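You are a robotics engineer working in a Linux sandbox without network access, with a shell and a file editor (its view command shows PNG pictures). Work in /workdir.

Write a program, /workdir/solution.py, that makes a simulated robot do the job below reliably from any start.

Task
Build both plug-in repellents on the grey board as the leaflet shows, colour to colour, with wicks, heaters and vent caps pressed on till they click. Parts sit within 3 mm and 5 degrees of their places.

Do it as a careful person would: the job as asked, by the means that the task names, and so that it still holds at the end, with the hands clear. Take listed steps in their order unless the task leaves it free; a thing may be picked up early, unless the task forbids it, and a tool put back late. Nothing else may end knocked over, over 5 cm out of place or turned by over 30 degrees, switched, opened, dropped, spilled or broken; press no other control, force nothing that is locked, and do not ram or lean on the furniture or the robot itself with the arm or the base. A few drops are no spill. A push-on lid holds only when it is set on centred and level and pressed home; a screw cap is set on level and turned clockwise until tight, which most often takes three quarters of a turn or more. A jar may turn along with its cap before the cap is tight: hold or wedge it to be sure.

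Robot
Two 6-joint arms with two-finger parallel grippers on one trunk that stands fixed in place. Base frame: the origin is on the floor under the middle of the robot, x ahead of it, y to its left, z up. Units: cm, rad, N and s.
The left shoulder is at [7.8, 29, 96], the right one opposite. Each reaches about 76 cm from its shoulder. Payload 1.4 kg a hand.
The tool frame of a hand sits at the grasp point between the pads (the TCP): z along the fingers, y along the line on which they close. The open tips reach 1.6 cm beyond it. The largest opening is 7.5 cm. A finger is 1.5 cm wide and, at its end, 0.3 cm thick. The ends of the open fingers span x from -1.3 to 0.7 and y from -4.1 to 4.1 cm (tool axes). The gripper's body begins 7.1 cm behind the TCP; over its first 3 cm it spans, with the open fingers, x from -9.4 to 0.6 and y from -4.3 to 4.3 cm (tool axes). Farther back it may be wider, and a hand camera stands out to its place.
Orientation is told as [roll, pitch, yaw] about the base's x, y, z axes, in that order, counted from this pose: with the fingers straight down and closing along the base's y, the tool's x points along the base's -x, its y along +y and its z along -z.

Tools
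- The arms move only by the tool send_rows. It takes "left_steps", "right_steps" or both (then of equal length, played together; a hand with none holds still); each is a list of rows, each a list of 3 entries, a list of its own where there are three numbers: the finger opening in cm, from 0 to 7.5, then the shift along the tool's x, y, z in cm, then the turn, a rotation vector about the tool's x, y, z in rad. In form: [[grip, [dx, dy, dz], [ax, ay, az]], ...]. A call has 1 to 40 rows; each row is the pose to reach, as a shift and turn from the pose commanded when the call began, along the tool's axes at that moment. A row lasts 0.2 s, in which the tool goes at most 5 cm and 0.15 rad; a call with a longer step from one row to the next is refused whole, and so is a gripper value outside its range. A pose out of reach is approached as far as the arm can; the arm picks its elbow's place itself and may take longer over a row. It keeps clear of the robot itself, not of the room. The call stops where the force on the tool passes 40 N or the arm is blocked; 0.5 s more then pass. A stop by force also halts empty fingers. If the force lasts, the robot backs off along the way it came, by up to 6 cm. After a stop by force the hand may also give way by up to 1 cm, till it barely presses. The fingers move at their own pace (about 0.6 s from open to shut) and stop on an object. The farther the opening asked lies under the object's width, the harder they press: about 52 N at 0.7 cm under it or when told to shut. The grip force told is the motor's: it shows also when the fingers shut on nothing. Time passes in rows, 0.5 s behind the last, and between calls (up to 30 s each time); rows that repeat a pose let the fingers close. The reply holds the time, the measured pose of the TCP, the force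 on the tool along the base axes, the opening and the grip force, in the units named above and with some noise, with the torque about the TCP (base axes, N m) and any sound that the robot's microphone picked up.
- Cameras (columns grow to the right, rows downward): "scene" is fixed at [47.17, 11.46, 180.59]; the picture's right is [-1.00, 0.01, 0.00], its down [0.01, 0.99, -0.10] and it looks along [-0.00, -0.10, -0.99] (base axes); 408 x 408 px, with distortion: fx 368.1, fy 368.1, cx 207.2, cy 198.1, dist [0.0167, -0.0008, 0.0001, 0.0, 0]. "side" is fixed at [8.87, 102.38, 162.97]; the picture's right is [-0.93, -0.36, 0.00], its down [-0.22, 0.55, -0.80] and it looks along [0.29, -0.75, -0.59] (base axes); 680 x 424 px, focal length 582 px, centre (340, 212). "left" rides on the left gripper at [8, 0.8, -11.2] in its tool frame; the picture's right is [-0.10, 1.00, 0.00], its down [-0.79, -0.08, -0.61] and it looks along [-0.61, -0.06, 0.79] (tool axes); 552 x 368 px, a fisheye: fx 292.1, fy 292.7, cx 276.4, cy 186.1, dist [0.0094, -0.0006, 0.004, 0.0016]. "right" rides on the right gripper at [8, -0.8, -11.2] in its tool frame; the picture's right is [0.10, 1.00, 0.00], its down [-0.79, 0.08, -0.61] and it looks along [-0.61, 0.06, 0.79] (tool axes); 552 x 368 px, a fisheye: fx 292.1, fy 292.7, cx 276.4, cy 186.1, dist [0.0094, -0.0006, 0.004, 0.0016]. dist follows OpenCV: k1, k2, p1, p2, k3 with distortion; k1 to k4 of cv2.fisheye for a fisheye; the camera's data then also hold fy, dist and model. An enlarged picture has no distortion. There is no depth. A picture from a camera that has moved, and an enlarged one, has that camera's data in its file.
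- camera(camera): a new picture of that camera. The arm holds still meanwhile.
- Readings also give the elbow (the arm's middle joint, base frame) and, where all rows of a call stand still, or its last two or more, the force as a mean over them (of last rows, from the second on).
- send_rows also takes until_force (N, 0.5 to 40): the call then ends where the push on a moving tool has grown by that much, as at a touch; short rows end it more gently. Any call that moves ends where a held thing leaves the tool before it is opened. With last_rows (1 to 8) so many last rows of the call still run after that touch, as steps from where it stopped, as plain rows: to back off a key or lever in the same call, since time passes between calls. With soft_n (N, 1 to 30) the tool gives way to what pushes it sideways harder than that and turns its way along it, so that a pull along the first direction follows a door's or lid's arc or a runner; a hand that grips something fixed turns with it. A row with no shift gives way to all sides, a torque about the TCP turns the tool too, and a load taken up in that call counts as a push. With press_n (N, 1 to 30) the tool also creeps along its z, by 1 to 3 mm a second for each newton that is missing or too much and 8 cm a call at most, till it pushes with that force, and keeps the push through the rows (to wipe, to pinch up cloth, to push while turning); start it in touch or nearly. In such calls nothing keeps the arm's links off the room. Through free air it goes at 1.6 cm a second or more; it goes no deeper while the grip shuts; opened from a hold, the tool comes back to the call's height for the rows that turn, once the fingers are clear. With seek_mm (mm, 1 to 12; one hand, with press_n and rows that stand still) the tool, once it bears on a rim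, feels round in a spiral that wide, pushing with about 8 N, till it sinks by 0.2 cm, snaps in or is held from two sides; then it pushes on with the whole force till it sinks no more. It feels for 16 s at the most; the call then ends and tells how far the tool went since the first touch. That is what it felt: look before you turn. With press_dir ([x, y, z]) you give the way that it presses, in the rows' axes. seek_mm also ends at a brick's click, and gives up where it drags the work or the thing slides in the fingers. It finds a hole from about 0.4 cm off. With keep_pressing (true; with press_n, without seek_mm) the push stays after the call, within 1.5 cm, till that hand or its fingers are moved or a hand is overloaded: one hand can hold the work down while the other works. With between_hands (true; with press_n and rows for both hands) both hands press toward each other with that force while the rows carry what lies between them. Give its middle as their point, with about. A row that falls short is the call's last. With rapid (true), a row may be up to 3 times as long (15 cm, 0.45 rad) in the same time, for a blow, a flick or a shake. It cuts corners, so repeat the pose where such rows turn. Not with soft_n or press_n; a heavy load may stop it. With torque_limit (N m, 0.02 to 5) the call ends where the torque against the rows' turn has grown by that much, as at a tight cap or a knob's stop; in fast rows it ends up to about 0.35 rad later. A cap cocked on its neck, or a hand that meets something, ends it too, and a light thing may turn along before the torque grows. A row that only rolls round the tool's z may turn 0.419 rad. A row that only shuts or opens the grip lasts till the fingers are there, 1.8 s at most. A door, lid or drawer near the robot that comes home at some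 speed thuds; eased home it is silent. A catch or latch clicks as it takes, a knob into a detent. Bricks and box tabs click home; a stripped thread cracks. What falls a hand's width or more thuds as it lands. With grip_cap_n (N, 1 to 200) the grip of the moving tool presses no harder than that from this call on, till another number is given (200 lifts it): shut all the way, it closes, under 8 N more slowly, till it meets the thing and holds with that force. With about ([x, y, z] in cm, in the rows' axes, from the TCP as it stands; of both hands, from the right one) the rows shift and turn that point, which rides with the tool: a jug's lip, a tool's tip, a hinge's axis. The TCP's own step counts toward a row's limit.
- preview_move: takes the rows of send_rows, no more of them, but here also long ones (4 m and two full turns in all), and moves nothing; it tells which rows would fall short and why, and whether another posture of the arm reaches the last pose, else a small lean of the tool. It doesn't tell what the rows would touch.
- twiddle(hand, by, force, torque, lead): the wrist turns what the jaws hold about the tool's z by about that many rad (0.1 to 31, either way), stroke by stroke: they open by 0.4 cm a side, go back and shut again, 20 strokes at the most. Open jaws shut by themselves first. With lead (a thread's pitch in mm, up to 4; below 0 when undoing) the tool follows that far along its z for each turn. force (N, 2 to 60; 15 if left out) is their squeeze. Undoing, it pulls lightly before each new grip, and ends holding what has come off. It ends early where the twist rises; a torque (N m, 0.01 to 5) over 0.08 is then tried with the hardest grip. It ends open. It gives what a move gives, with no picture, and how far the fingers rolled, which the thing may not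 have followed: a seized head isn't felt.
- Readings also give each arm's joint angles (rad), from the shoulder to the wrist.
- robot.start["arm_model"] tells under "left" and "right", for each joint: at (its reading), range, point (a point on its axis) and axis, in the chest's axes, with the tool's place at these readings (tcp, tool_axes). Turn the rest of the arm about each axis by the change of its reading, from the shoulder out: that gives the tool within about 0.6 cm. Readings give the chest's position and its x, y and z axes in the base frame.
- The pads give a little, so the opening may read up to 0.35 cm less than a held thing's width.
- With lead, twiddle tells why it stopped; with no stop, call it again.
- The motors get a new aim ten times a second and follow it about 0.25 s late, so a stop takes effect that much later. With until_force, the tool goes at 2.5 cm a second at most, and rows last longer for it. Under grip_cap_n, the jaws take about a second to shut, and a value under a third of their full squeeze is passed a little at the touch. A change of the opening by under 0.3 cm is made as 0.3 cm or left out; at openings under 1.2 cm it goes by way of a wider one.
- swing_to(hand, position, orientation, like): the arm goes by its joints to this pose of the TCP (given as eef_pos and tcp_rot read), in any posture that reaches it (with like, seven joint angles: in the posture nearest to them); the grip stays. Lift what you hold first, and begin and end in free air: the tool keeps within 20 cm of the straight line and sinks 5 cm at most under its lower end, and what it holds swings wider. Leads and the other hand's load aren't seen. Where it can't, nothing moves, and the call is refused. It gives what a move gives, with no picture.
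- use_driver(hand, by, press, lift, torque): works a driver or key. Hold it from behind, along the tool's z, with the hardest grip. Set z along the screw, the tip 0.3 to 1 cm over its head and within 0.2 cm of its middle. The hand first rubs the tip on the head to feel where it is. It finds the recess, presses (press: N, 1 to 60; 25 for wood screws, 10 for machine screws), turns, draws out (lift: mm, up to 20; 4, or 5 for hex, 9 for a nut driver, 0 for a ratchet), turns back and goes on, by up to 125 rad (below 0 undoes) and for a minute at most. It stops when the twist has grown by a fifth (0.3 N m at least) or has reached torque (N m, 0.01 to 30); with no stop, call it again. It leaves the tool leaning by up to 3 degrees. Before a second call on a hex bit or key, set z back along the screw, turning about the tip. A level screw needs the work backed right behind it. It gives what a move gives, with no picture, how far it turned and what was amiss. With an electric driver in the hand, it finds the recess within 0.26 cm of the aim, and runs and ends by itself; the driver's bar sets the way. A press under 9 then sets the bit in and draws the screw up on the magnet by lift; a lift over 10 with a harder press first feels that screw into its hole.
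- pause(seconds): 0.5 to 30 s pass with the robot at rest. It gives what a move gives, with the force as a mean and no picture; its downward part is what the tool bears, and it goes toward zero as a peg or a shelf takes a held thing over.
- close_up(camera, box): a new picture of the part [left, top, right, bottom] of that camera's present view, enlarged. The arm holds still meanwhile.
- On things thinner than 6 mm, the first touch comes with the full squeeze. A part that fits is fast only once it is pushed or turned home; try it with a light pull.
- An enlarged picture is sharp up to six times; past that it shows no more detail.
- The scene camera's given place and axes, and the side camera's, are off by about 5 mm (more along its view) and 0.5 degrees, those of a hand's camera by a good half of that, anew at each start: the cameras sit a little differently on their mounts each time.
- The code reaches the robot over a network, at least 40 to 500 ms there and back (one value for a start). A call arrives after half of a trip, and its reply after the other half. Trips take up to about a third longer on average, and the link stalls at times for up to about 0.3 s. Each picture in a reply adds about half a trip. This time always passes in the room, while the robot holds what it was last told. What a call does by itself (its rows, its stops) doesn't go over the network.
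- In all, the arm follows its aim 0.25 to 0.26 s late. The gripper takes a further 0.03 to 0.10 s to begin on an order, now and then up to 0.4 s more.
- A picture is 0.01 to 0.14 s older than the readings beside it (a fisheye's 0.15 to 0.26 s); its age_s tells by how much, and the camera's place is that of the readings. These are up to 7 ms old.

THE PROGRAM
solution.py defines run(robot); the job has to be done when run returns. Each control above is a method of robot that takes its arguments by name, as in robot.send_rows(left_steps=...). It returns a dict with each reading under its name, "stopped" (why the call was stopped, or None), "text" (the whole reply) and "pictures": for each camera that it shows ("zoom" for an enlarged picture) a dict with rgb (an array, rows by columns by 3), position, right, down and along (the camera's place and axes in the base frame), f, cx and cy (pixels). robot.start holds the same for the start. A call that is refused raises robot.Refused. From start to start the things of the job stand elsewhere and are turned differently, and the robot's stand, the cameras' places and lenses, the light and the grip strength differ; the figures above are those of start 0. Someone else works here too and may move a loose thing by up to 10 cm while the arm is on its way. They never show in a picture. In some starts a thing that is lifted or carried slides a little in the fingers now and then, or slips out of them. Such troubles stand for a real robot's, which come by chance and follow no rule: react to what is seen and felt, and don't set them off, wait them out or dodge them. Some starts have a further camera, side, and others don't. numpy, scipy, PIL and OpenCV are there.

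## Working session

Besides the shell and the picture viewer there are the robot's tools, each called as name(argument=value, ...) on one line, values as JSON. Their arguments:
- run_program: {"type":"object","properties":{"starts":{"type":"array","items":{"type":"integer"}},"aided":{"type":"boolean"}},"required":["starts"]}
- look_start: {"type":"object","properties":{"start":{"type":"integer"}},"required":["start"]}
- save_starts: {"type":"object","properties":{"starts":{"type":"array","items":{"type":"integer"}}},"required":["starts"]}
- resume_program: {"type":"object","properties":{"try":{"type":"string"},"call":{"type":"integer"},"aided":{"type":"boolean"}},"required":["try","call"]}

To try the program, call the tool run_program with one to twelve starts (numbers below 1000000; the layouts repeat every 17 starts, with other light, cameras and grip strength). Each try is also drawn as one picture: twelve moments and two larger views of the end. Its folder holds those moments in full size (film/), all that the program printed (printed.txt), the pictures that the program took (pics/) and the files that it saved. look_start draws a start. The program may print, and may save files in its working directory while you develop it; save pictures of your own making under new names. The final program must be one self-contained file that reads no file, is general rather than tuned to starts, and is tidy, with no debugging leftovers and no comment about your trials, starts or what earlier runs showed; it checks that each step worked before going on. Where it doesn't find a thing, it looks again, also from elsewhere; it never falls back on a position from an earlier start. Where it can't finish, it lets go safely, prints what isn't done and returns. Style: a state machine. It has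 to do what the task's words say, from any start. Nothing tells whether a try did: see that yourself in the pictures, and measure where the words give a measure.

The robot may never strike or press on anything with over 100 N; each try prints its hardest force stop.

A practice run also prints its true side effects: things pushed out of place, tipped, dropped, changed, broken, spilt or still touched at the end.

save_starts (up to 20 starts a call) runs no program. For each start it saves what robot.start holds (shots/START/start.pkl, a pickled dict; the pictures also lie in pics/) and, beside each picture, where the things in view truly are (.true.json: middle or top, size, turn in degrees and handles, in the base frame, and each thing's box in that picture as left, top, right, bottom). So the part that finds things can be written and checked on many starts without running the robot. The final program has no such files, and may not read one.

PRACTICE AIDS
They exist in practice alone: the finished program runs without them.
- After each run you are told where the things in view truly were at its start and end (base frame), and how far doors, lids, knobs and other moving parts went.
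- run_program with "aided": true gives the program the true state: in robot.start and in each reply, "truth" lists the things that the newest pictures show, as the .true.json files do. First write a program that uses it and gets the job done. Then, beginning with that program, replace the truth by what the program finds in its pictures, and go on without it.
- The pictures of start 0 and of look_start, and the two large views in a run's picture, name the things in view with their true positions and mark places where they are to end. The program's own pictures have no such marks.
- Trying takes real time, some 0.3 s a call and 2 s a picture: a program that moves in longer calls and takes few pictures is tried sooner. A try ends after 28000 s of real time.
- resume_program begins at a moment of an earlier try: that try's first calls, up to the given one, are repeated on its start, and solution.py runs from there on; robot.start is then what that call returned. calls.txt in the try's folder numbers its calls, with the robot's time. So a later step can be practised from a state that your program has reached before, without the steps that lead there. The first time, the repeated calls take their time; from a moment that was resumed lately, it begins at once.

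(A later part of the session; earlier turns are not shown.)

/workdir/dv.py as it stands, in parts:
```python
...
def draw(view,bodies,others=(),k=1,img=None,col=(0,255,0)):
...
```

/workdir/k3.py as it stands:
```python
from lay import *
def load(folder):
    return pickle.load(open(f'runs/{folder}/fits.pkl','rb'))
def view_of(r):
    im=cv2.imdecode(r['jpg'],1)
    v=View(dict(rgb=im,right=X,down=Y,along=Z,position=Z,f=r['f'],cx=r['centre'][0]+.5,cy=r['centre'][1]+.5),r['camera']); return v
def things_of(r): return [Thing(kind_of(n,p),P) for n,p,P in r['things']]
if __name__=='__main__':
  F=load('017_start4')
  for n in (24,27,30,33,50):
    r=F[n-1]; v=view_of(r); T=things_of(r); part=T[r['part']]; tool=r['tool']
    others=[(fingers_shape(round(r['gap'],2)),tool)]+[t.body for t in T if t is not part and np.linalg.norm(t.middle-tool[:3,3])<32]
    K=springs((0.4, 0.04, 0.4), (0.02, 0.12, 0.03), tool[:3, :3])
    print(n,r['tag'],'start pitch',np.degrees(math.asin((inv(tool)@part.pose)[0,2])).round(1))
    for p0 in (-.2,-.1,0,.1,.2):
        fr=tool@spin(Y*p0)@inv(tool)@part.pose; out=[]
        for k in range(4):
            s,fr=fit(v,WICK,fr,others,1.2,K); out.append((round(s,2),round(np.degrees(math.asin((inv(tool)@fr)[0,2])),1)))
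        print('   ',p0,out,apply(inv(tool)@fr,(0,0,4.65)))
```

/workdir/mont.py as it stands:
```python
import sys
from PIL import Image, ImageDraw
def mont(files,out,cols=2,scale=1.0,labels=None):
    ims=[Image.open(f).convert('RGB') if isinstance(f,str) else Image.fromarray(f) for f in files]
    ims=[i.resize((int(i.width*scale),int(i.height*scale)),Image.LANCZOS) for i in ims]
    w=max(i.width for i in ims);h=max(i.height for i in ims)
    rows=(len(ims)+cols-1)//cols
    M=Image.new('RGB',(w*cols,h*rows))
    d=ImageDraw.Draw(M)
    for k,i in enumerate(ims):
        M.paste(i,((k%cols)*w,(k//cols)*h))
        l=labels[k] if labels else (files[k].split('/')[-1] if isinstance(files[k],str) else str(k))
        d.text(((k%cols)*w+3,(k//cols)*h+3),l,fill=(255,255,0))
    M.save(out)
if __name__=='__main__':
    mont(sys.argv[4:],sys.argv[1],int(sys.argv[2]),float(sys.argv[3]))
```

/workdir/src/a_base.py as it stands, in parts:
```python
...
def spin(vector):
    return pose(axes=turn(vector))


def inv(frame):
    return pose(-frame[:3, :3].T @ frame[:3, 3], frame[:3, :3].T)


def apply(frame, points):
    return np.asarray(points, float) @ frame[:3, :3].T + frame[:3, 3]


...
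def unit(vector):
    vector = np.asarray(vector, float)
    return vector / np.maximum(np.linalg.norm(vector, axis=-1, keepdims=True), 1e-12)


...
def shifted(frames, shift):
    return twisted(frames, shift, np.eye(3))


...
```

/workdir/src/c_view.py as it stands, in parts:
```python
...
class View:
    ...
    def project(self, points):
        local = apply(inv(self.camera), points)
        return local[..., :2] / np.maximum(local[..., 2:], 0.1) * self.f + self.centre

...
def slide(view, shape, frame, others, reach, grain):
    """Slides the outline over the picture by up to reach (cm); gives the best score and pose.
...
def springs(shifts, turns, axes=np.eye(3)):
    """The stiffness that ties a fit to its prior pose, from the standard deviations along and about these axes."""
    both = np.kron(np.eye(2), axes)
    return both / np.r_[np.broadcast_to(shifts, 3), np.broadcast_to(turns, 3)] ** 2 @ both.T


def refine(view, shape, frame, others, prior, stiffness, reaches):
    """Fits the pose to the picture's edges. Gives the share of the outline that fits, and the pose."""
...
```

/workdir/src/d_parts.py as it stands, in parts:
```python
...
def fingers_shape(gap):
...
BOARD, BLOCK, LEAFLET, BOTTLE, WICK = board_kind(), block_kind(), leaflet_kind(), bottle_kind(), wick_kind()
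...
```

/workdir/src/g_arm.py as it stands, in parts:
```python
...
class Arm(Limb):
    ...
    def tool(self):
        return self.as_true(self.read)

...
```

View /workdir/runs/019_start25/film.png

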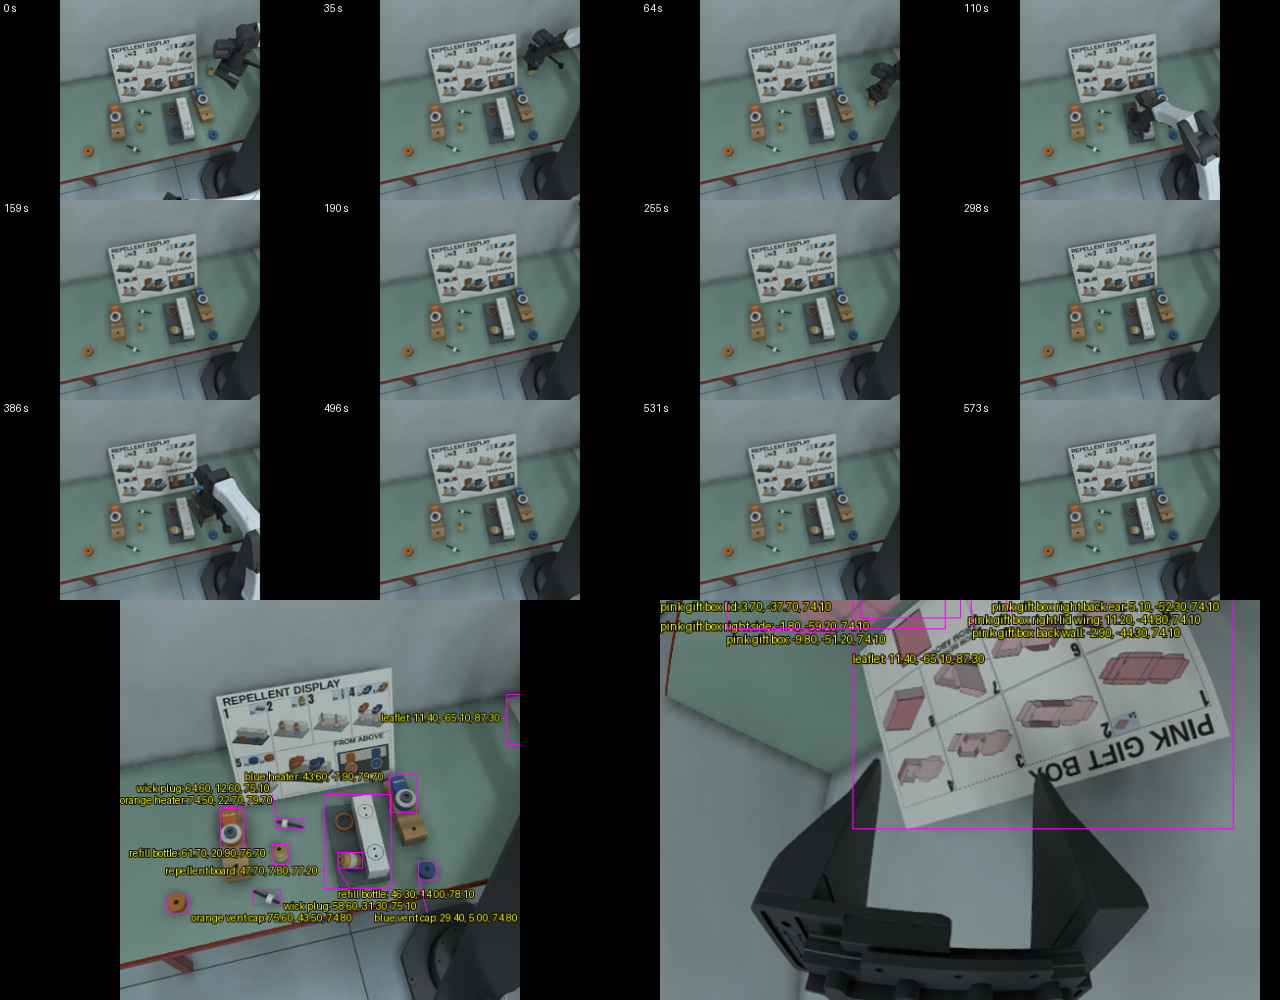

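```bash
cd /workdir && ls runs/019_start25/fit0[2-5]*bottle* | tr '\n' ' '; cd runs/019_start25; python3 ../../mont.py /tmp/m.png 3 0.8 $(ls fit023*bottle* | tail -1) $(ls fit025*bottle* | tail -1) $(ls fit041*bottle* | head -1) $(ls fit042*bottle* | head -1) $(ls fit042*bottle* | tail -1) $(ls fit046*bottle* | tail -1)
```

```text
runs/019_start25/fit023_003_bottle.jpg runs/019_start25/fit025_005_bottle.jpg runs/019_start25/fit025_006_bottle.jpg runs/019_start25/fit025_007_bottle.jpg runs/019_start25/fit025_008_bottle.jpg runs/019_start25/fit025_009_bottle.jpg runs/019_start25/fit027_010_bottle.jpg runs/019_start25/fit027_011_bottle.jpg runs/019_start25/fit035_012_bottle.jpg runs/019_start25/fit041_014_bottle.jpg runs/019_start25/fit041_015_bottle.jpg runs/019_start25/fit041_016_bottle.jpg runs/019_start25/fit041_017_bottle.jpg runs/019_start25/fit041_018_bottle.jpg runs/019_start25/fit041_019_bottle.jpg runs/019_start25/fit041_020_bottle.jpg runs/019_start25/fit041_021_bottle.jpg runs/019_start25/fit041_022_bottle.jpg runs/019_start25/fit042_023_bottle.jpg runs/019_start25/fit042_024_bottle.jpg runs/019_start25/fit042_025_bottle.jpg runs/019_start25/fit042_026_bottle.jpg runs/019_start25/fit042_027_bottle.jpg runs/019_start25/fit044_029_bottle.jpg runs/019_start25/fit044_030_bottle.jpg runs/019_start25/fit044_031_bottle.jpg runs/019_start25/fit044_032_bottle.jpg runs/019_start25/fit044_033_bottle.jpg runs/019_start25/fit044_034_bottle.jpg runs/019_start25/fit046_036_bottle.jpg runs/019_start25/fit046_037_bottle.jpg runs/019_start25/fit046_038_bottle.jpg runs/019_start25/fit046_039_bottle.jpg runs/019_start25/fit046_040_bottle.jpg runs/019_start25/fit046_041_bottle.jpg runs/019_start25/fit050_043_bottle.jpg runs/019_start25/fit050_044_bottle.jpg runs/019_start25/fit051_045_bottle.jpg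 runs/019_start25/fit051_046_bottle.jpg runs/019_start25/fit051_047_bottle.jpg runs/019_start25/fit051_048_bottle.jpg 
```

View /tmp/m.png

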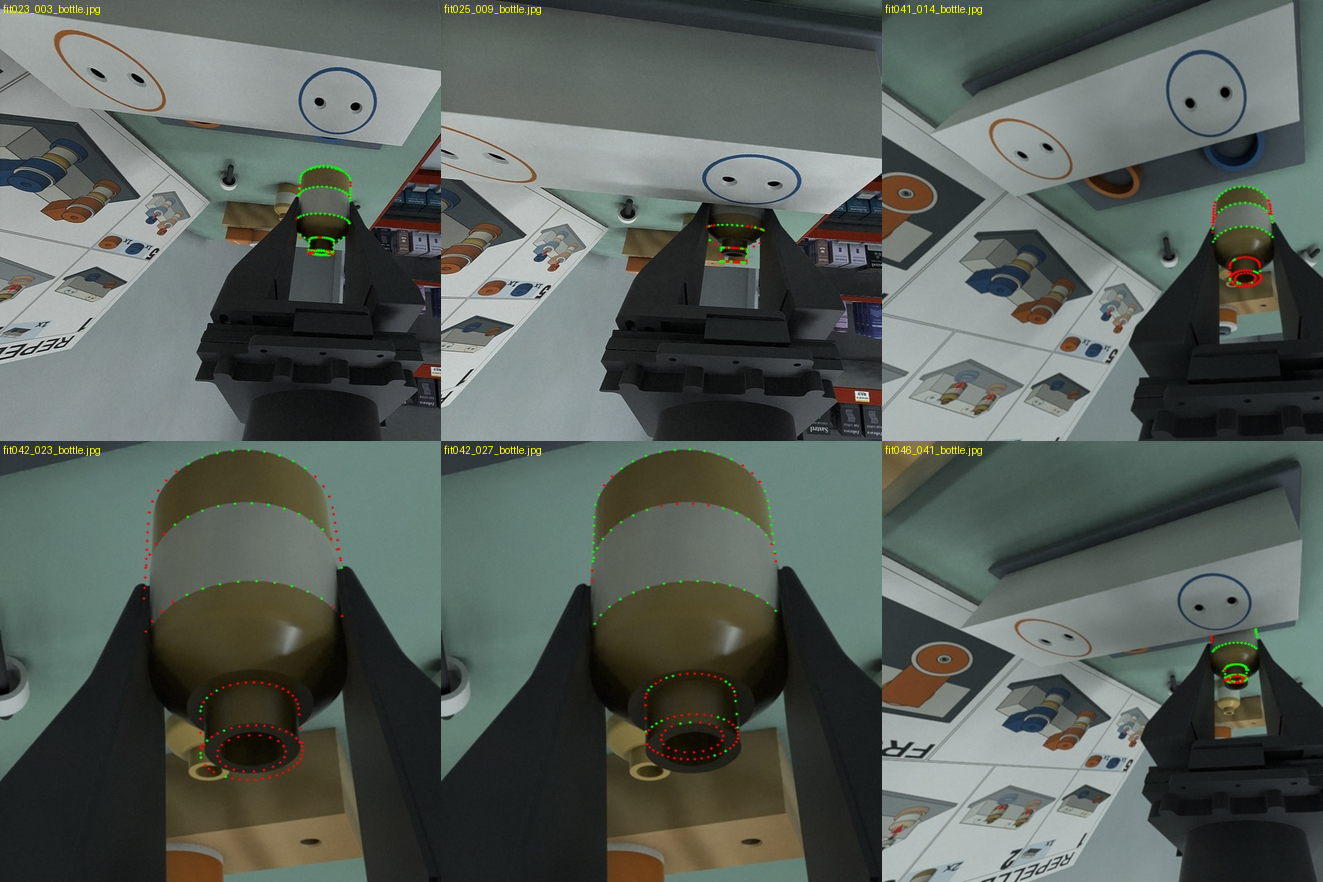

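```bash
cd /workdir && cat > k6.py <<'EOF'
from k3 import *
F=load('019_start25'); ims=[];lab=[]
for n in (12,14,29,36,41,43):
    r=F[n-1]; v=view_of(r); c=v.project(apply(r['frame'],BOTTLE.middle)); s=v.f/np.linalg.norm(apply(r['frame'],BOTTLE.middle)-v.camera[:3,3])*5.5
    M=np.array([[220/s,0,220-c[0]*220/s],[0,220/s,220-c[1]*220/s]])
    im=cv2.warpAffine(v.rgb,M,(440,440),flags=cv2.INTER_CUBIC); ims.append((255*(im.clip(0,255)/255)**0.6).astype(np.uint8)); lab.append(str(n))
mont(ims,'/tmp/m.png',3,1,lab)
EOF
python3 k6.py; sed -n '/^\[37 /,/^\[52 /p' runs/019_start25/log.txt | cut -c1-230
```

```text
[37 85.6] l n3 g5.4 [0.28 0.09 1.08] [-0.01 -0.   -0.  ] {'until_force': 15} -> [ 29.42 -14.89  77.77] q[ 1.07  0.98  0.    1.19  0.67  1.49 -0.13] F[ 0.  -0.1  0.1] gap 5.41 0.1 {}
[38 87.5] l n1 g0.0 [0. 0. 0.] [-0.  0. -0.] {'grip_cap_n': 30} -> [ 29.42 -14.9   77.75] q[ 1.07  0.98  0.    1.19  0.67  1.49 -0.13] F[ 0.15 -0.14  1.35] gap 3.33 25.8 {}
[39 89.5] l n5 g0.0 [-1.71 -0.2  -5.22] [-0. -0. -0.] {} -> [ 29.29 -14.88  82.78] q[ 1.08  0.91  0.    1.11  0.82  1.49 -0.13] F[-0.7  1.  -1.3] gap 3.33 25.9 {}
[40 94.1] l n18 g0.0 [ 19.48  25.   -10.13] [-0.57 -0.   -1.68] {} -> [45.55 14.02 85.79] q[0.4  0.62 0.   1.49 0.88 1.82 0.93] F[-0.8  0.9 -0.7] gap 3.32 27.0 {}
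[43 101.7] l n8 g0.0 [ 2.44 -0.49  4.09] [-0. -0.  0.] {} -> [44.84 13.04 81.26] q[0.43 0.68 0.   1.58 0.74 1.82 0.95] F[-0.2  0.2  0.2] gap 3.32 28.3 {}
[45 105.8] l n3 g0.0 [ 0.42 -0.03 -0.26] [ 0.01 -0.06 -0.  ] {} -> [44.5  12.69 81.34] q[0.46 0.64 0.   1.64 0.68 1.87 0.98] F[-0.2  0.5  0.5] gap 3.32 27.3 {}
[47 110.5] l n6 g0.0 [0.87 0.03 1.78] [ 0.   -0.08  0.  ] {'until_force': 8} -> [44.41 12.77 80.04] q[0.49 0.63 0.   1.73 0.56 1.95 0.99] F[-0.1  0.2  0.3] gap 3.32 28.1 {'stopped': "stopped in row 6 (left hand): the force on the 
[48 112.2] l n1 g5.4 [0. 0. 0.] [-0.  0. -0.] {} -> [44.37 12.72 80.03] q[0.49 0.63 0.   1.73 0.56 1.96 0.99] F[-0.43  0.29  0.73] gap 5.42 0.1 {}
[49 113.6] l n3 g5.4 [-1.7   0.12 -3.62] [-0. -0. -0.] {} -> [44.23 12.72 83.65] q[0.49 0.56 0.   1.68 0.69 1.95 0.99] F[ 0.5  0.2 -0.5] gap 5.42 0.0 {}
[52 118.0] l n3 g5.4 [-1.48  0.11 -3.17] [ 0. -0. -0.] {} -> [44.13 12.79 87.3 ] q[0.49 0.51 0.   1.61 0.81 1.95 0.99] F[-0.1  0.7 -0.9] gap 5.42 0.0 {}
```

View /tmp/m.png

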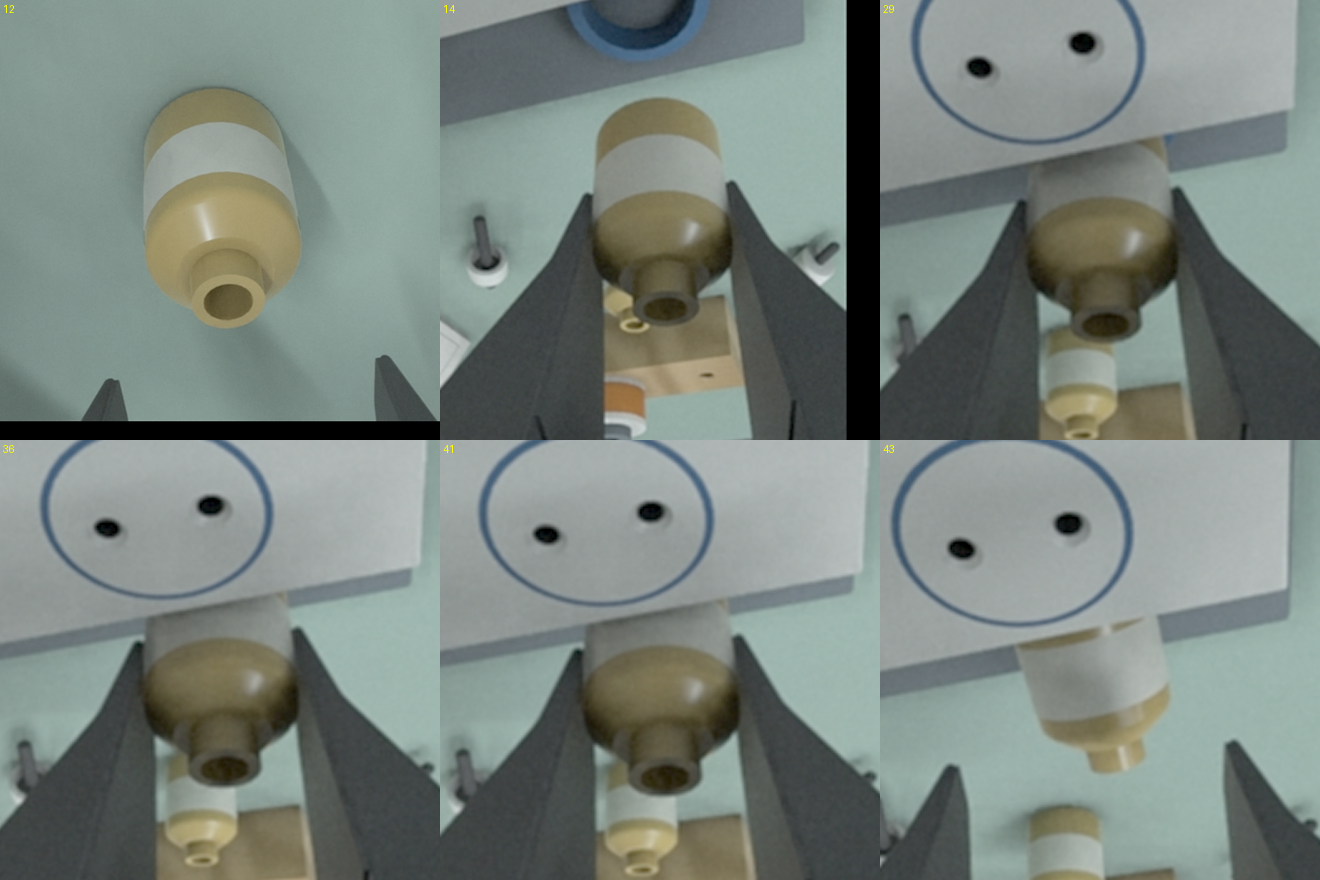

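```bash
cd /workdir && cat > k7.py <<'EOF'
from k3 import *
F=load('019_start25')
r=F[23-1]; v=view_of(r); T=things_of(r); part=T[r['part']]; tool=r['tool']
others=[(fingers_shape(round(r['gap'],2)),tool)]+[t.body for t in T if t is not part and np.linalg.norm(t.middle-tool[:3,3])<32]
K=springs((0.4, 0.04, 0.4), (0.02, 0.12, 0.03), tool[:3, :3])
print('nominal',apply(inv(tool)@part.pose,(0,0,3.1)),np.degrees(math.asin((inv(tool)@part.pose)[0,2])))
res=[]
ray=unit(part.middle-v.camera[:3,3])
for p0 in np.arange(-.4,.41,.1):
  for d in (-0.5,0,.5,1,1.5):
    fr=shifted(tool@spin(Y*p0)@inv(tool)@part.pose,d*ray)
    st=slide(v,BOTTLE.shape,fr,others,1.2,0.2)[1]
    s,fr=refine(v,BOTTLE.shape,st,others,fr,K,0.2*np.array([1.4,1,.6,.3,.15]))
    res.append((s,p0,d,fr))
res.sort(key=lambda r:-r[0])
for s,p0,d,fr in res[:10]: print(round(s,2),round(p0,1),d,apply(inv(tool)@fr,(0,0,3.1)),np.degrees(np.arcsin((inv(tool)@fr)[:2,2])))
mont([draw(v,[(BOTTLE.shape,res[0][3]),others[0]],others),draw(v,[(BOTTLE.shape,part.pose)],others)],'/tmp/m.png',2,1.2)
EOF
python3 k7.py
```

```text
nominal [-0.13  0.    0.3 ] -18.750000000000025
0.59 -0.0 1 [-0.533 -0.031  1.455] [-19.088  -0.144]
0.58 0.1 1 [-0.524 -0.029  1.457] [-19.434  -0.185]
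0.58 -0.2 1 [-0.521 -0.03   1.422] [-18.816  -0.163]
0.58 -0.1 1 [-0.525 -0.03   1.431] [-18.898  -0.158]
0.56 0.2 1 [-0.521 -0.028  1.46 ] [-19.645  -0.199]
0.52 0.1 1.5 [-0.581 -0.031  1.607] [-20.572  -0.103]
0.51 -0.1 1.5 [-0.564 -0.031  1.563] [-20.256  -0.132]
0.51 -0.0 1.5 [-0.564 -0.031  1.567] [-20.322  -0.128]
0.51 0.1 0.5 [-0.385 -0.015  1.136] [-17.829  -0.323]
0.51 -0.0 0.5 [-0.382 -0.014  1.129] [-17.773  -0.403]
```

View /tmp/m.png

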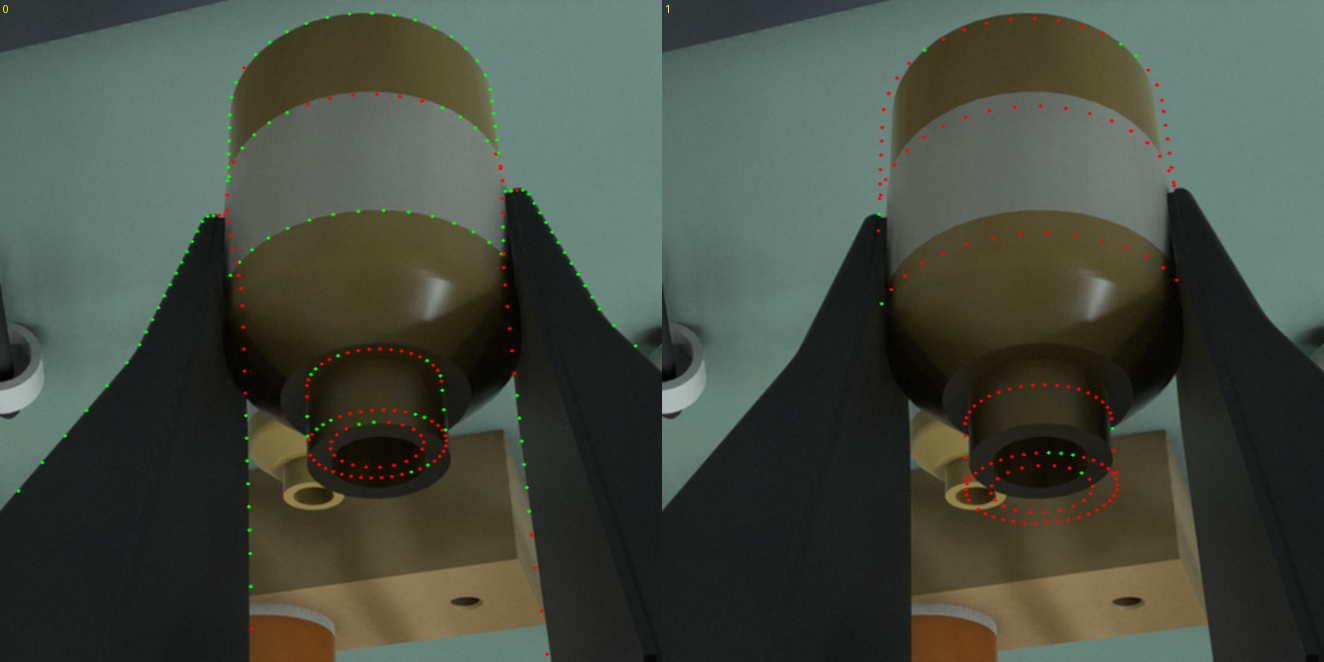

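```bash
cd /workdir && python3 mont.py /tmp/m.png 3 0.8 runs/019_start25/fit035_012_bottle.jpg runs/019_start25/fit027_011_bottle.jpg runs/017_start4/fit024_003_bottle.jpg runs/017_start6/fit048_011_bottle.jpg runs/017_start6/fit036_008_bottle.jpg runs/017_start4/fit034_007_bottle.jpg;  grep -v '  arm\|confirm\|check\|state' runs/019_start17/notes.txt | cut -c1-150
```

```text
[14 11s 66] choose ('bottle', 'blue') [43.64 37.14 76.7 ] [1.0, 1.9, 3.1, 0.3] ('left', 3.6, True)
[16 29s 80] mount 0.88 [-0.29  0.01  0.34]
[17 29s 82] sight bottle [0.73] [0.49 0.7  0.25] [-0.05 -1.62  0.03]
[19 32s 88] down None [-0.01  0.1  -0.11] [-0.1  0.3  0.4]
[20 34s 93] gripped 3.4 28.9 [-0.01  0.04  0.14]
[23 38s 112] sight board [0.94] [-0.21 -0.51 -0.04] [-0.95  0.6  -1.51]
[23 38s 113] measure False 0.66
[23 38s 113] held [-0.18 -0.02  0.34] [0.13 1.21 0.19]
[23 38s 113] align [ 0.29 -0.06  6.75] 0.3
[25 41s 125] sight board [0.88] [ 0.06 -0.07  0.11] [-0.04 -0.16 -0.08]
[25 41s 125] measure False 0.64
[25 41s 125] held [ 0.03  0.01 -0.27] [-0.06 -3.37 -0.1 ]
[25 41s 125] align [ 0.18 -0.22  2.09] 0.28
[27 42s 133] sight board [0.88] [ 0.07  0.11 -0.03] [-0.35  0.15  0.15]
[27 42s 133] measure False 0.64
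[27 42s 133] held [ 0.01  0.   -0.01] [-0.02  0.09 -0.  ]
[27 42s 133] align [0.05 0.02 1.99] 0.08
[28 44s 142] lowered False [ 0.11 -0.03 -0.02] [-2.9  0.   3. ]
[31 47s 155] sight board [0.89] [ 0.03 -0.01  0.18] [ 0.1  -0.23 -0.01]
[31 47s 155] measure False 0.69
[31 47s 155] seated [ 0.04  0.07 -0.01] [ 0.23 -0.1  -0.  ] 0.09
[32 47s 158] choose ('bottle', 'orange') [ 64.88 -25.48  76.7 ] [1.0] ('right', 3.6, True)
[35 60s 189] mount 0.56 [ 0.17  0.16 -0.32]
[36 60s 191] sight bottle [0.68] [0.7  0.52 0.3 ] [-1.31 -1.5   0.02]
[38 61s 194] mount 0.52 [ 0.17  0.16 -0.32]
[39 61s 196] sight bottle [0.61] [ 0.02 -0.09 -0.04] [-0.11 -0.16 -0.  ]
[43 66s 206] down None [-0.06  0.01 -0.12] [ 1.9  0.2 -0.7]
[44 67s 211] gripped 3.38 28.6 [-0.08  0.05 -0.09]
[47 72s 230] sight board [0.85] [0.04 0.39 0.44] [ 0.98 -0.27  0.99]
[47 72s 230] measure False 0.73
[47 72s 230] held [-0.12  0.    0.19] [ 0.25  0.57 -0.52]
[47 72s 230] align [-0.44  0.2   6.27] 0.48
[49 74s 240] sight board [0.73] [-0.27  0.13 -0.28] [0.16 0.56 0.32]
[49 74s 241] measure False 0.68
[49 74s 241] held [-0.08  0.01  0.07] [-0.25 -0.89  0.45]
[49 74s 241] align [-0.19 -0.49  2.42] 0.52
[51 76s 247] sight board [0.72] [0.04 0.09 0.13] [ 0.11 -0.06  0.08]
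[51 76s 248] measure False 0.65
[51 76s 248] held [-0.03 -0.01  0.04] [ 0.08 -0.13 -0.08]
[51 76s 248] align [-0.12 -0.03  1.92] 0.12
[52 78s 257] lowered False [ 0.16  0.11 -0.11] [-1.9 -2.2  2.5]
[55 80s 266] mount 0.6 [ 0.16  0.17 -0.3 ]
[56 80s 268] sight board [0.83] [0.05 0.   0.11] [-0.   -0.18  0.  ]
[56 80s 269] measure False 0.56
[57 80s 273] measure True 0.52
[57 80s 273] seated [ 0.35  0.3  -0.15] [2.33 4.42 0.  ] 0.47
[58 80s 277] choose ('wick', 'orange') [36.69 13.49 75.15] [2.7, 6.2, 2.6, 6.0] ('left', 2.3, True)
[61 100s 320] sight wick [0.92, 0.75] [-0.69 -0.35 -0.41] [-0.56  1.3   0.17]
[63 102s 327] down None [-0.05  0.13  0.04] [-0.7  0.3  1.4]
[64 104s 333] gripped 2.19 30.0 [ 0.01 -0.05 -0.04]
[67 112s 376] sight board [0.83] [0.48 0.46 0.69] [ 1.53 -1.34  0.64]
[68 112s 379] measure False 0.86
[68 112s 379] held [0.06 0.01 0.15] [-0.08 -9.74  0.09]
[68 112s 379] support 0.18 [-0.02 -0.11  0.  ]
[68 112s 379] align [-0.23 -0.16  5.71] 0.83
[70 114s 390] sight board [0.93] [0.09 0.   0.12] [-0.12  0.45 -0.11]
[71 114s 393] measure False 0.85
[71 114s 393] held [0. 0. 0.] [ 0.    0.08 -0.01]
[71 114s 393] support 0.65 [ 0.07 -0.17  0.  ]
[71 114s 393] align [ 0.06 -0.04  5.37] 0.1
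[72 117s 406] lowered False [-0.01  0.03  0.88] [0.  1.1 0.9]
[75 120s 415] sight board [0.91] [-0.04 -0.02  0.14] [ 0.06 -0.04  0.15]
[75 120s 415] measure False 0.83
[75 120s 415] seated [-0.12 -0.15  0.05] [-0.05 -0.73  0.  ] 0.2
[77 122s 422] sight board [0.9] [ 0.2  -0.13 -0.39] [-0.69 -0.24 -0.62]
[77 122s 422] measure False 0.84
[77 122s 422] seated [-0.02 -0.14 -0.  ] [ 0.01 -0.23 -0.  ] 0.14
[80 127s 442] touch [ 0.87 -0.33  0.08] [ 0.17 -0.26  5.29]
[81 129s 452] push 19 [-1.84  0.39 18.65] [55.67  0.9  82.27] False
[82 131s 460]   HEARD snap
[82 131s 460] push 29 [ 0.83 -0.96 25.72] [55.11  1.11 81.38] True
[83 132s 467] eased [ 0.66 -0.19 -0.03] [-2.8  1.8  3.4]
[85 134s 473] sight board [0.91] [0.02 0.01 0.09] [-0.09 -0.07 -0.05]
[85 134s 473] measure False 0.82
[85 134s 473] seated [ 0.   -0.18 -0.07] [ 0.06 -0.15 -0.  ] 0.18
[86 134s 476] choose ('wick', 'blue') [36.75 21.72 75.15] [5.9] ('left', 2.3, False)
[88 138s 487] sight wick [0.94, 0.64] [-0.21 -0.06 -0.65] [ 0.21  0.65 -0.01]
[90 141s 495] down None [ 0.05 -0.05  0.05] [-0.7  0.8  1. ]
[91 143s 501] gripped 2.21 30.5 [-0.1  -0.1   0.02]
[94 147s 523] measure True 0.73
[94 147s 523] held [ 0.14  0.01 -0.03] [ 0.14 -0.39 -0.31]
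[96 151s 542] set down [-0.04 -0.02  0.44] [ 0.01 -0.1   0.41]
[98 154s 552] choose ('wick', 'blue') [36.96 46.98 75.15] [1.3] ('left', 2.3, True)
[100 160s 571] sight wick [0.88, 0.71] [ 0.49  0.59 -0.19] [ 1.14  0.64 -3.7 ]
[102 162s 579] down None [ 0.11 -0.06 -0.04] [-0.9 -0.7  0.5]
[103 164s 585] gripped 2.21 30.3 [-0.06 -0.12  0.11]
[106 172s 624] sight board [0.76] [-0.41 -0.4   0.57] [ 0.18 -2.06 -0.03]
[107 172s 626] measure False 0.83
[107 172s 626] held [0.14 0.04 0.05] [-0.49 -0.95  1.61]
[107 172s 626] support 0.62 [-0.05  0.   -0.  ]
[107 172s 626] align [ 0.33 -0.33  5.35] 0.47
[109 173s 635] sight board [0.78] [-0.07 -0.09 -0.01] [-0.05  0.03 -0.08]
[110 173s 638] measure False 0.84
[110 173s 638] held [ 0.    0.   -0.01] [-0.    0.05 -0.  ]
[110 173s 638] support 0.6 [-0.05  0.02 -0.  ]
[110 173s 638] align [ 0.22 -0.35  5.31] 0.41
[112 175s 646] sight board [0.78] [-0.    0.03  0.01] [-0.01 -0.    0.07]
[113 175s 649] measure False 0.83
[113 175s 649] held [ 0.  0. -0.] [ 0.   -0.03 -0.02]
[113 175s 649] support 0.6 [-0.02 -0.   -0.  ]
[113 175s 649] align [-0.05  0.12  5.27] 0.13
[114 179s 664] lowered False [ 0.06 -0.03  1.01] [ 0.3 -0.2  1.4]
[117 181s 674] sight board [0.75] [0.07 0.24 0.21] [-0.01 -0.04  0.19]
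[117 181s 674] measure False 0.75
[117 181s 674] seated [ 0.   -0.24  0.62] [ 4.7  -2.76  0.  ] 0.48
[119 185s 684] sight board [0.87] [ 0.15 -0.57 -0.64] [-1.82  0.94 -0.23]
[119 185s 684] measure False 0.88
[119 185s 684] seated [ 0.1  -0.22  0.71] [ 5.6  -2.56 -0.  ] 0.52
[123 194s 714] touch [-0.05  0.04 -0.03] [ 0.4  -0.27  2.82]
[124 196s 723] push 19 [-1.21  0.53 20.72] [52.96 11.39 82.4 ] False
[125 198s 731]   HEARD snap
[125 198s 731] push 29 [ 0.9  -0.74 27.62] [52.7  11.48 82.05] True
[126 199s 737] eased [-0.05 -0.   -0.14] [-2.8  1.2  2.4]
[128 200s 744] sight board [0.85] [0.11 0.07 0.11] [-0.03 -0.2   0.14]
[128 200s 744] measure False 0.86
[128 200s 744] seated [-0.08 -0.08 -0.01] [ 0.16 -0.   -0.  ] 0.12
[129 200s 748] choose ('heater', 'orange') [55.26 23.45 79.7 ] [5.9, 5.3] ('left', 3.48, False)
[131 206s 760] sight heater [0.83] [-0.11  0.56  0.29] [ 1.54 -0.74  0.02]
[133 208s 767] down None [ 0.07 -0.01 -0.02] [-0.2  0.4  0.9]
[134 210s 773] gripped 3.54 30.1 [-0.11  0.04  0.14]
[137 216s 799] sight block [0.95] [-0.24 -1.32 -0.02] [-2.25  0.89 -0.43]
[138 216s 801] measure True 0.86
[138 216s 801] held [ 0.17 -0.09 -0.1 ] [0.32 0.97 1.01]
[140 220s 823] set down [ 0.09 -0.13  0.  ] [-0.67  0.97  2.39]
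[142 223s 834] choose ('heater', 'orange') [ 41.13 -17.17  79.7 ] [1.0, 6.8] ('right', 3.48, True)
[145 237s 868] sight heater [0.82] [ 0.27 -0.28 -0.69] [0.2  0.03 1.5 ]
[147 240s 875] down None [ 0.07  0.01 -0.12] [0.5 0.3 0.5]
[148 242s 882] gripped 3.54 30.4 [ 0.06 -0.04  0.14]
[151 246s 908] sight board [0.87] [-0.16 -0.03  0.45] [-0.22 -0.07 -0.12]
[151 246s 908] measure False 0.77
[151 246s 908] held [-0.24  0.04 -0.15] [-0.22  0.79 -0.84]
[151 246s 908] align [ 0.03 -0.07  4.64] 0.24
[153 251s 928] sight block [0.92] [ 0.11  0.05 -0.46] [ 0.03 -0.55  0.32]
[154 251s 930] measure True 0.65
[154 251s 930] held [-0.09  0.02  0.11] [ 0.54 -0.88  0.53]
[156 255s 948] set down [-0.02  0.09  0.29] [0.08 0.1  0.18]
[158 258s 956] choose ('heater', 'orange') [ 40.83 -16.94  79.7 ] [0.8, 6.6] ('right', 3.48, True)
[160 260s 963] sight heater [0.88] [-0.06 -0.22 -0.08] [-0.16  0.55  0.75]
[162 263s 970] down None [ 0.1  -0.11  0.05] [-1.3  0.   1.3]
[163 265s 977] gripped 3.54 31.2 [ 0.11 -0.12 -0.03]
[166 270s 996] sight board [0.87] [-0.05  0.2   0.27] [ 0.08  0.08 -0.02]
[166 270s 997] measure False 0.76
[166 270s 997] held [-0.05  0.03 -0.01] [-0.4   0.93 -0.41]
[166 270s 997] align [-0.14  0.22  4.41] 0.35
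[168 272s 1005] sight board [0.86] [-0.09  0.15  0.04] [ 0.06 -0.08  0.19]
[168 272s 1006] measure False 0.7
[168 272s 1006] held [-0.01  0.    0.  ] [-0.06  0.01 -0.01]
[168 272s 1006] align [-0.22 -0.14  2.96] 0.27
[170 273s 1013] sight board [0.86] [0.   0.01 0.06] [ 0.04 -0.01 -0.  ]
[170 273s 1013] measure False 0.7
[170 273s 1013] held [-0.01  0.01  0.02] [-0.07 -0.2  -0.  ]
[170 273s 1013] align [-0.08 -0.03  2.84] 0.09
[171 276s 1025] lowered False [0.06 0.1  0.07] [-1.3 -1.4  5.5]
[175 281s 1046] sight board [0.81] [ 0.19 -0.07 -0.02] [ 0.35 -0.12  0.  ]
[175 281s 1047] measure False 0.78
[175 281s 1047] seated [ 0.05 -0.03 -0.07] [ 3.06 -0.39  0.24] 0.24
[177 286s 1064] touch [0.2  0.11 0.36] [ 0.01 -0.07  6.2 ]
[178 288s 1073] push 19 [-1.1  -0.87 14.6 ] [51.85 -0.41 84.48] False
[179 290s 1081]   HEARD snap
[179 290s 1081] push 29 [ 1.06  1.34 26.41] [51.29 -0.82 83.57] True
[180 291s 1087] eased [0.17 0.13 0.29] [-2.2 -0.8  0.3]
[182 292s 1092] sight board [0.82] [-0.    0.06  0.01] [-0.04 -0.1   0.  ]
[182 292s 1092] measure False 0.82
[182 292s 1092] seated [ 0.02 -0.05 -0.06] [ 0.45 -0.15 -0.2 ] 0.09
[183 292s 1096] choose ('heater', 'blue') [ 50.76 -16.98  79.7 ] [5.2] ('right', 3.48, False)
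[185 297s 1106] sight heater [0.78] [-0.06 -0.48 -0.12] [-0.65  0.64  0.26]
[187 300s 1112] down None [-0.03 -0.   -0.01] [-1.1  0.1  0.5]
[188 302s 1120] gripped 3.54 30.9 [ 0.04 -0.1   0.3 ]
[191 308s 1147] sight block [0.86] [-0.04  0.95 -0.26] [ 0.94 -0.32  0.7 ]
[192 308s 1149] measure True 0.78
[192 308s 1149] held [ 0.12  0.03 -0.23] [-0.01 -0.29  0.46]
[194 313s 1167] set down [0.02 0.12 0.46] [-0.16 -0.13 -0.19]
[196 315s 1174] choose ('heater', 'blue') [ 41.14 -14.13  79.7 ] [0.6] ('left', 3.48, True)
[199 329s 1207] sight heater [0.8] [ 0.12  0.2  -0.37] [ 0.14  0.11 -1.62]
[201 332s 1214] down None [ 0.01  0.03 -0.02] [0.8 0.4 0.2]
[202 333s 1219] gripped 3.54 30.8 [-0.14  0.04  0.02]
[205 338s 1245] sight board [0.85] [-0.08  0.52 -0.23] [ 1.13  0.05 -0.01]
[205 338s 1246] measure False 0.77
[205 338s 1246] held [-0.04  0.01 -0.11] [ 0.03  0.8  -0.8 ]
[205 338s 1246] align [-0.43  0.    5.17] 0.49
[207 340s 1256] sight board [0.93] [-0.06 -0.13 -0.04] [-0.02  0.06 -0.17]
[207 340s 1256] measure False 0.79
[207 340s 1256] held [-0.01  0.    0.01] [-0.04 -0.09  0.02]
[207 340s 1256] align [ 0.   -0.01  2.83] 0.06
[208 343s 1272] lowered True [0.14 0.07 0.22] [-1.   0.7  2.7]
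[212 349s 1288] sight board [0.86] [ 0.23 -0.11  0.03] [-0.77 -0.41  0.09]
[212 349s 1288] measure False 0.91
[212 349s 1288] seated [-0.01 -0.01  0.  ] [2.39 0.29 0.61] 0.19
[214 353s 1300] touch [ 0.08 -0.04  0.3 ] [-0.09 -0.06  6.18]
[215 355s 1309]   HEARD snap
[215 355s 1309] push 19 [ 0.25 -0.68 17.95] [49.   10.07 84.46] True
[216 356s 1315] eased [ 0.06 -0.03  0.24] [ 1.4 -0.3  6.4]
[218 358s 1321] sight board [0.76] [-0.01 -0.08  0.11] [-0.   -0.07  0.04]
[218 358s 1321] measure False 0.91
[218 358s 1321] seated [-0.03 -0.01  0.02] [-0.09 -0.07  0.11] 0.05
[219 358s 1324] choose ('cap', 'blue') [38.95  5.09 74.85] [1.0, 0.5] ('left', 4.2, True)
[221 361s 1331] sight cap [0.8] [-0.16 -0.23  0.03] [ 0.15  0.37 -0.01]
[223 364s 1337] down None [-0.04  0.08 -0.07] [0.6 0.4 0.1]
[224 366s 1341] gripped 4.1 30.6 [ 0.04 -0.02  0.07]
[227 370s 1357] sight board [0.72] [ 0.18  0.5  -0.03] [ 0.5  -0.3  -0.13]
[227 370s 1357] measure False 0.74
[227 370s 1357] held [-0.02  0.01 -0.06] [-0.01 -0.17 -0.05]
[227 370s 1357] align [-0.46  0.17  3.91] 0.49
[229 372s 1365] sight board [0.81] [ 0.01  0.15 -0.15] [0.01 0.02 0.13]
[229 372s 1365] measure False 0.69
[229 372s 1365] held [ 0.01  0.   -0.02] [ 0.09  0.1  -0.09]
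[229 372s 1365] align [-0.09  0.25  1.48] 0.26
[231 373s 1374] sight board [0.84] [0.08 0.01 0.2 ] [-0.04 -0.13  0.01]
[231 373s 1374] measure False 0.64
[231 373s 1374] held [-0.01  0.    0.02] [ 0.04 -0.15 -0.03]
[231 373s 1374] align [0.07 0.03 0.72] 0.08
[232 375s 1381] lowered False [ 0.02 -0.03  0.2 ] [ 1.6 -0.1  0.5]
[236 378s 1394] sight board [0.81] [-0.18 -0.14 -0.11] [-0.17  0.28 -0.52]
[236 378s 1394] measure False 0.82
[236 378s 1394] seated [-0.05 -0.01  0.12] [-0.08  0.14  0.  ] 0.06
[238 382s 1407] touch [ 0.12 -0.14  0.08] [-0.14  0.31  4.75]
[239 384s 1418] push 19 [-0.72  0.31 19.62] [53.42 11.36 86.52] False
[240 386s 1428]   HEARD snap
[240 386s 1428] push 29 [ 0.54 -0.55 26.24] [53.08 11.54 86.09] True
[241 388s 1436] eased [ 0.09 -0.11  0.  ] [-2.9  0.4  2.1]
[243 389s 1443] sight board [0.86] [ 0.14 -0.01  0.08] [ 0.17 -0.23  0.42]
[243 389s 1443] measure False 0.88
[243 389s 1443] seated [-0.04 -0.02 -0.01] [-0.19  0.13  0.  ] 0.04
[244 389s 1445] choose ('cap', 'orange') [37.03 31.84 74.85] [1.0] ('left', 4.2, True)
[246 393s 1456] sight cap [0.82] [-0.21  0.55  0.  ] [1.02 0.21 0.02]
[248 395s 1462] down None [-0.04 -0.01  0.09] [-1.3  0.3  0.8]
[249 397s 1468] gripped 4.08 31.3 [-0.08  0.08 -0.02]
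[252 402s 1492] sight board [0.82] [ 0.2  -0.78  0.15] [-0.52 -0.1  -0.12]
[252 402s 1492] measure False 0.65
[252 402s 1492] held [ 0.17  0.   -0.01] [-0.05  0.34  0.07]
[252 402s 1492] align [0.64 0.08 3.26] 0.64
[254 404s 1501] sight board [0.82] [-0.06  0.01 -0.01] [-0.28 -0.15 -0.01]
[254 404s 1501] measure False 0.62
[254 404s 1501] held [-0.01  0.01  0.  ] [-0.04 -0.17 -0.02]
[254 404s 1501] align [0.15 0.12 1.24] 0.19
[255 406s 1512] lowered True [ 0.1  -0.03  0.17] [-1.4  0.1  1.7]
[259 410s 1525] sight board [0.76] [0.11 0.05 0.01] [-0.26  0.05 -0.1 ]
[259 410s 1525] measure False 0.77
[259 410s 1525] seated [ 0.01 -0.03  0.14] [-0.01 -0.06 -0.  ] 0.03
[261 414s 1541] touch [-0.05  0.09  0.09] [-1.48  0.81  6.22]
[262 416s 1551] push 19 [-0.85  0.46 16.7 ] [55.44  1.22 86.35] False
[263 418s 1561]   HEARD snap
[263 418s 1561] push 29 [ 2.   -1.23 25.05] [55.06  1.37 85.55] True
[264 419s 1570] eased [-0.1   0.02 -0.01] [ 0.4 -0.5  7. ]
[266 420s 1577] sight board [0.82] [-0.08 -0.11  0.06] [ 0.28 -0.19 -0.1 ]
[266 420s 1577] measure False 0.81
[266 420s 1577] seated [-0.01 -0.04  0.01] [-0.04 -0.17  0.  ] 0.04
```

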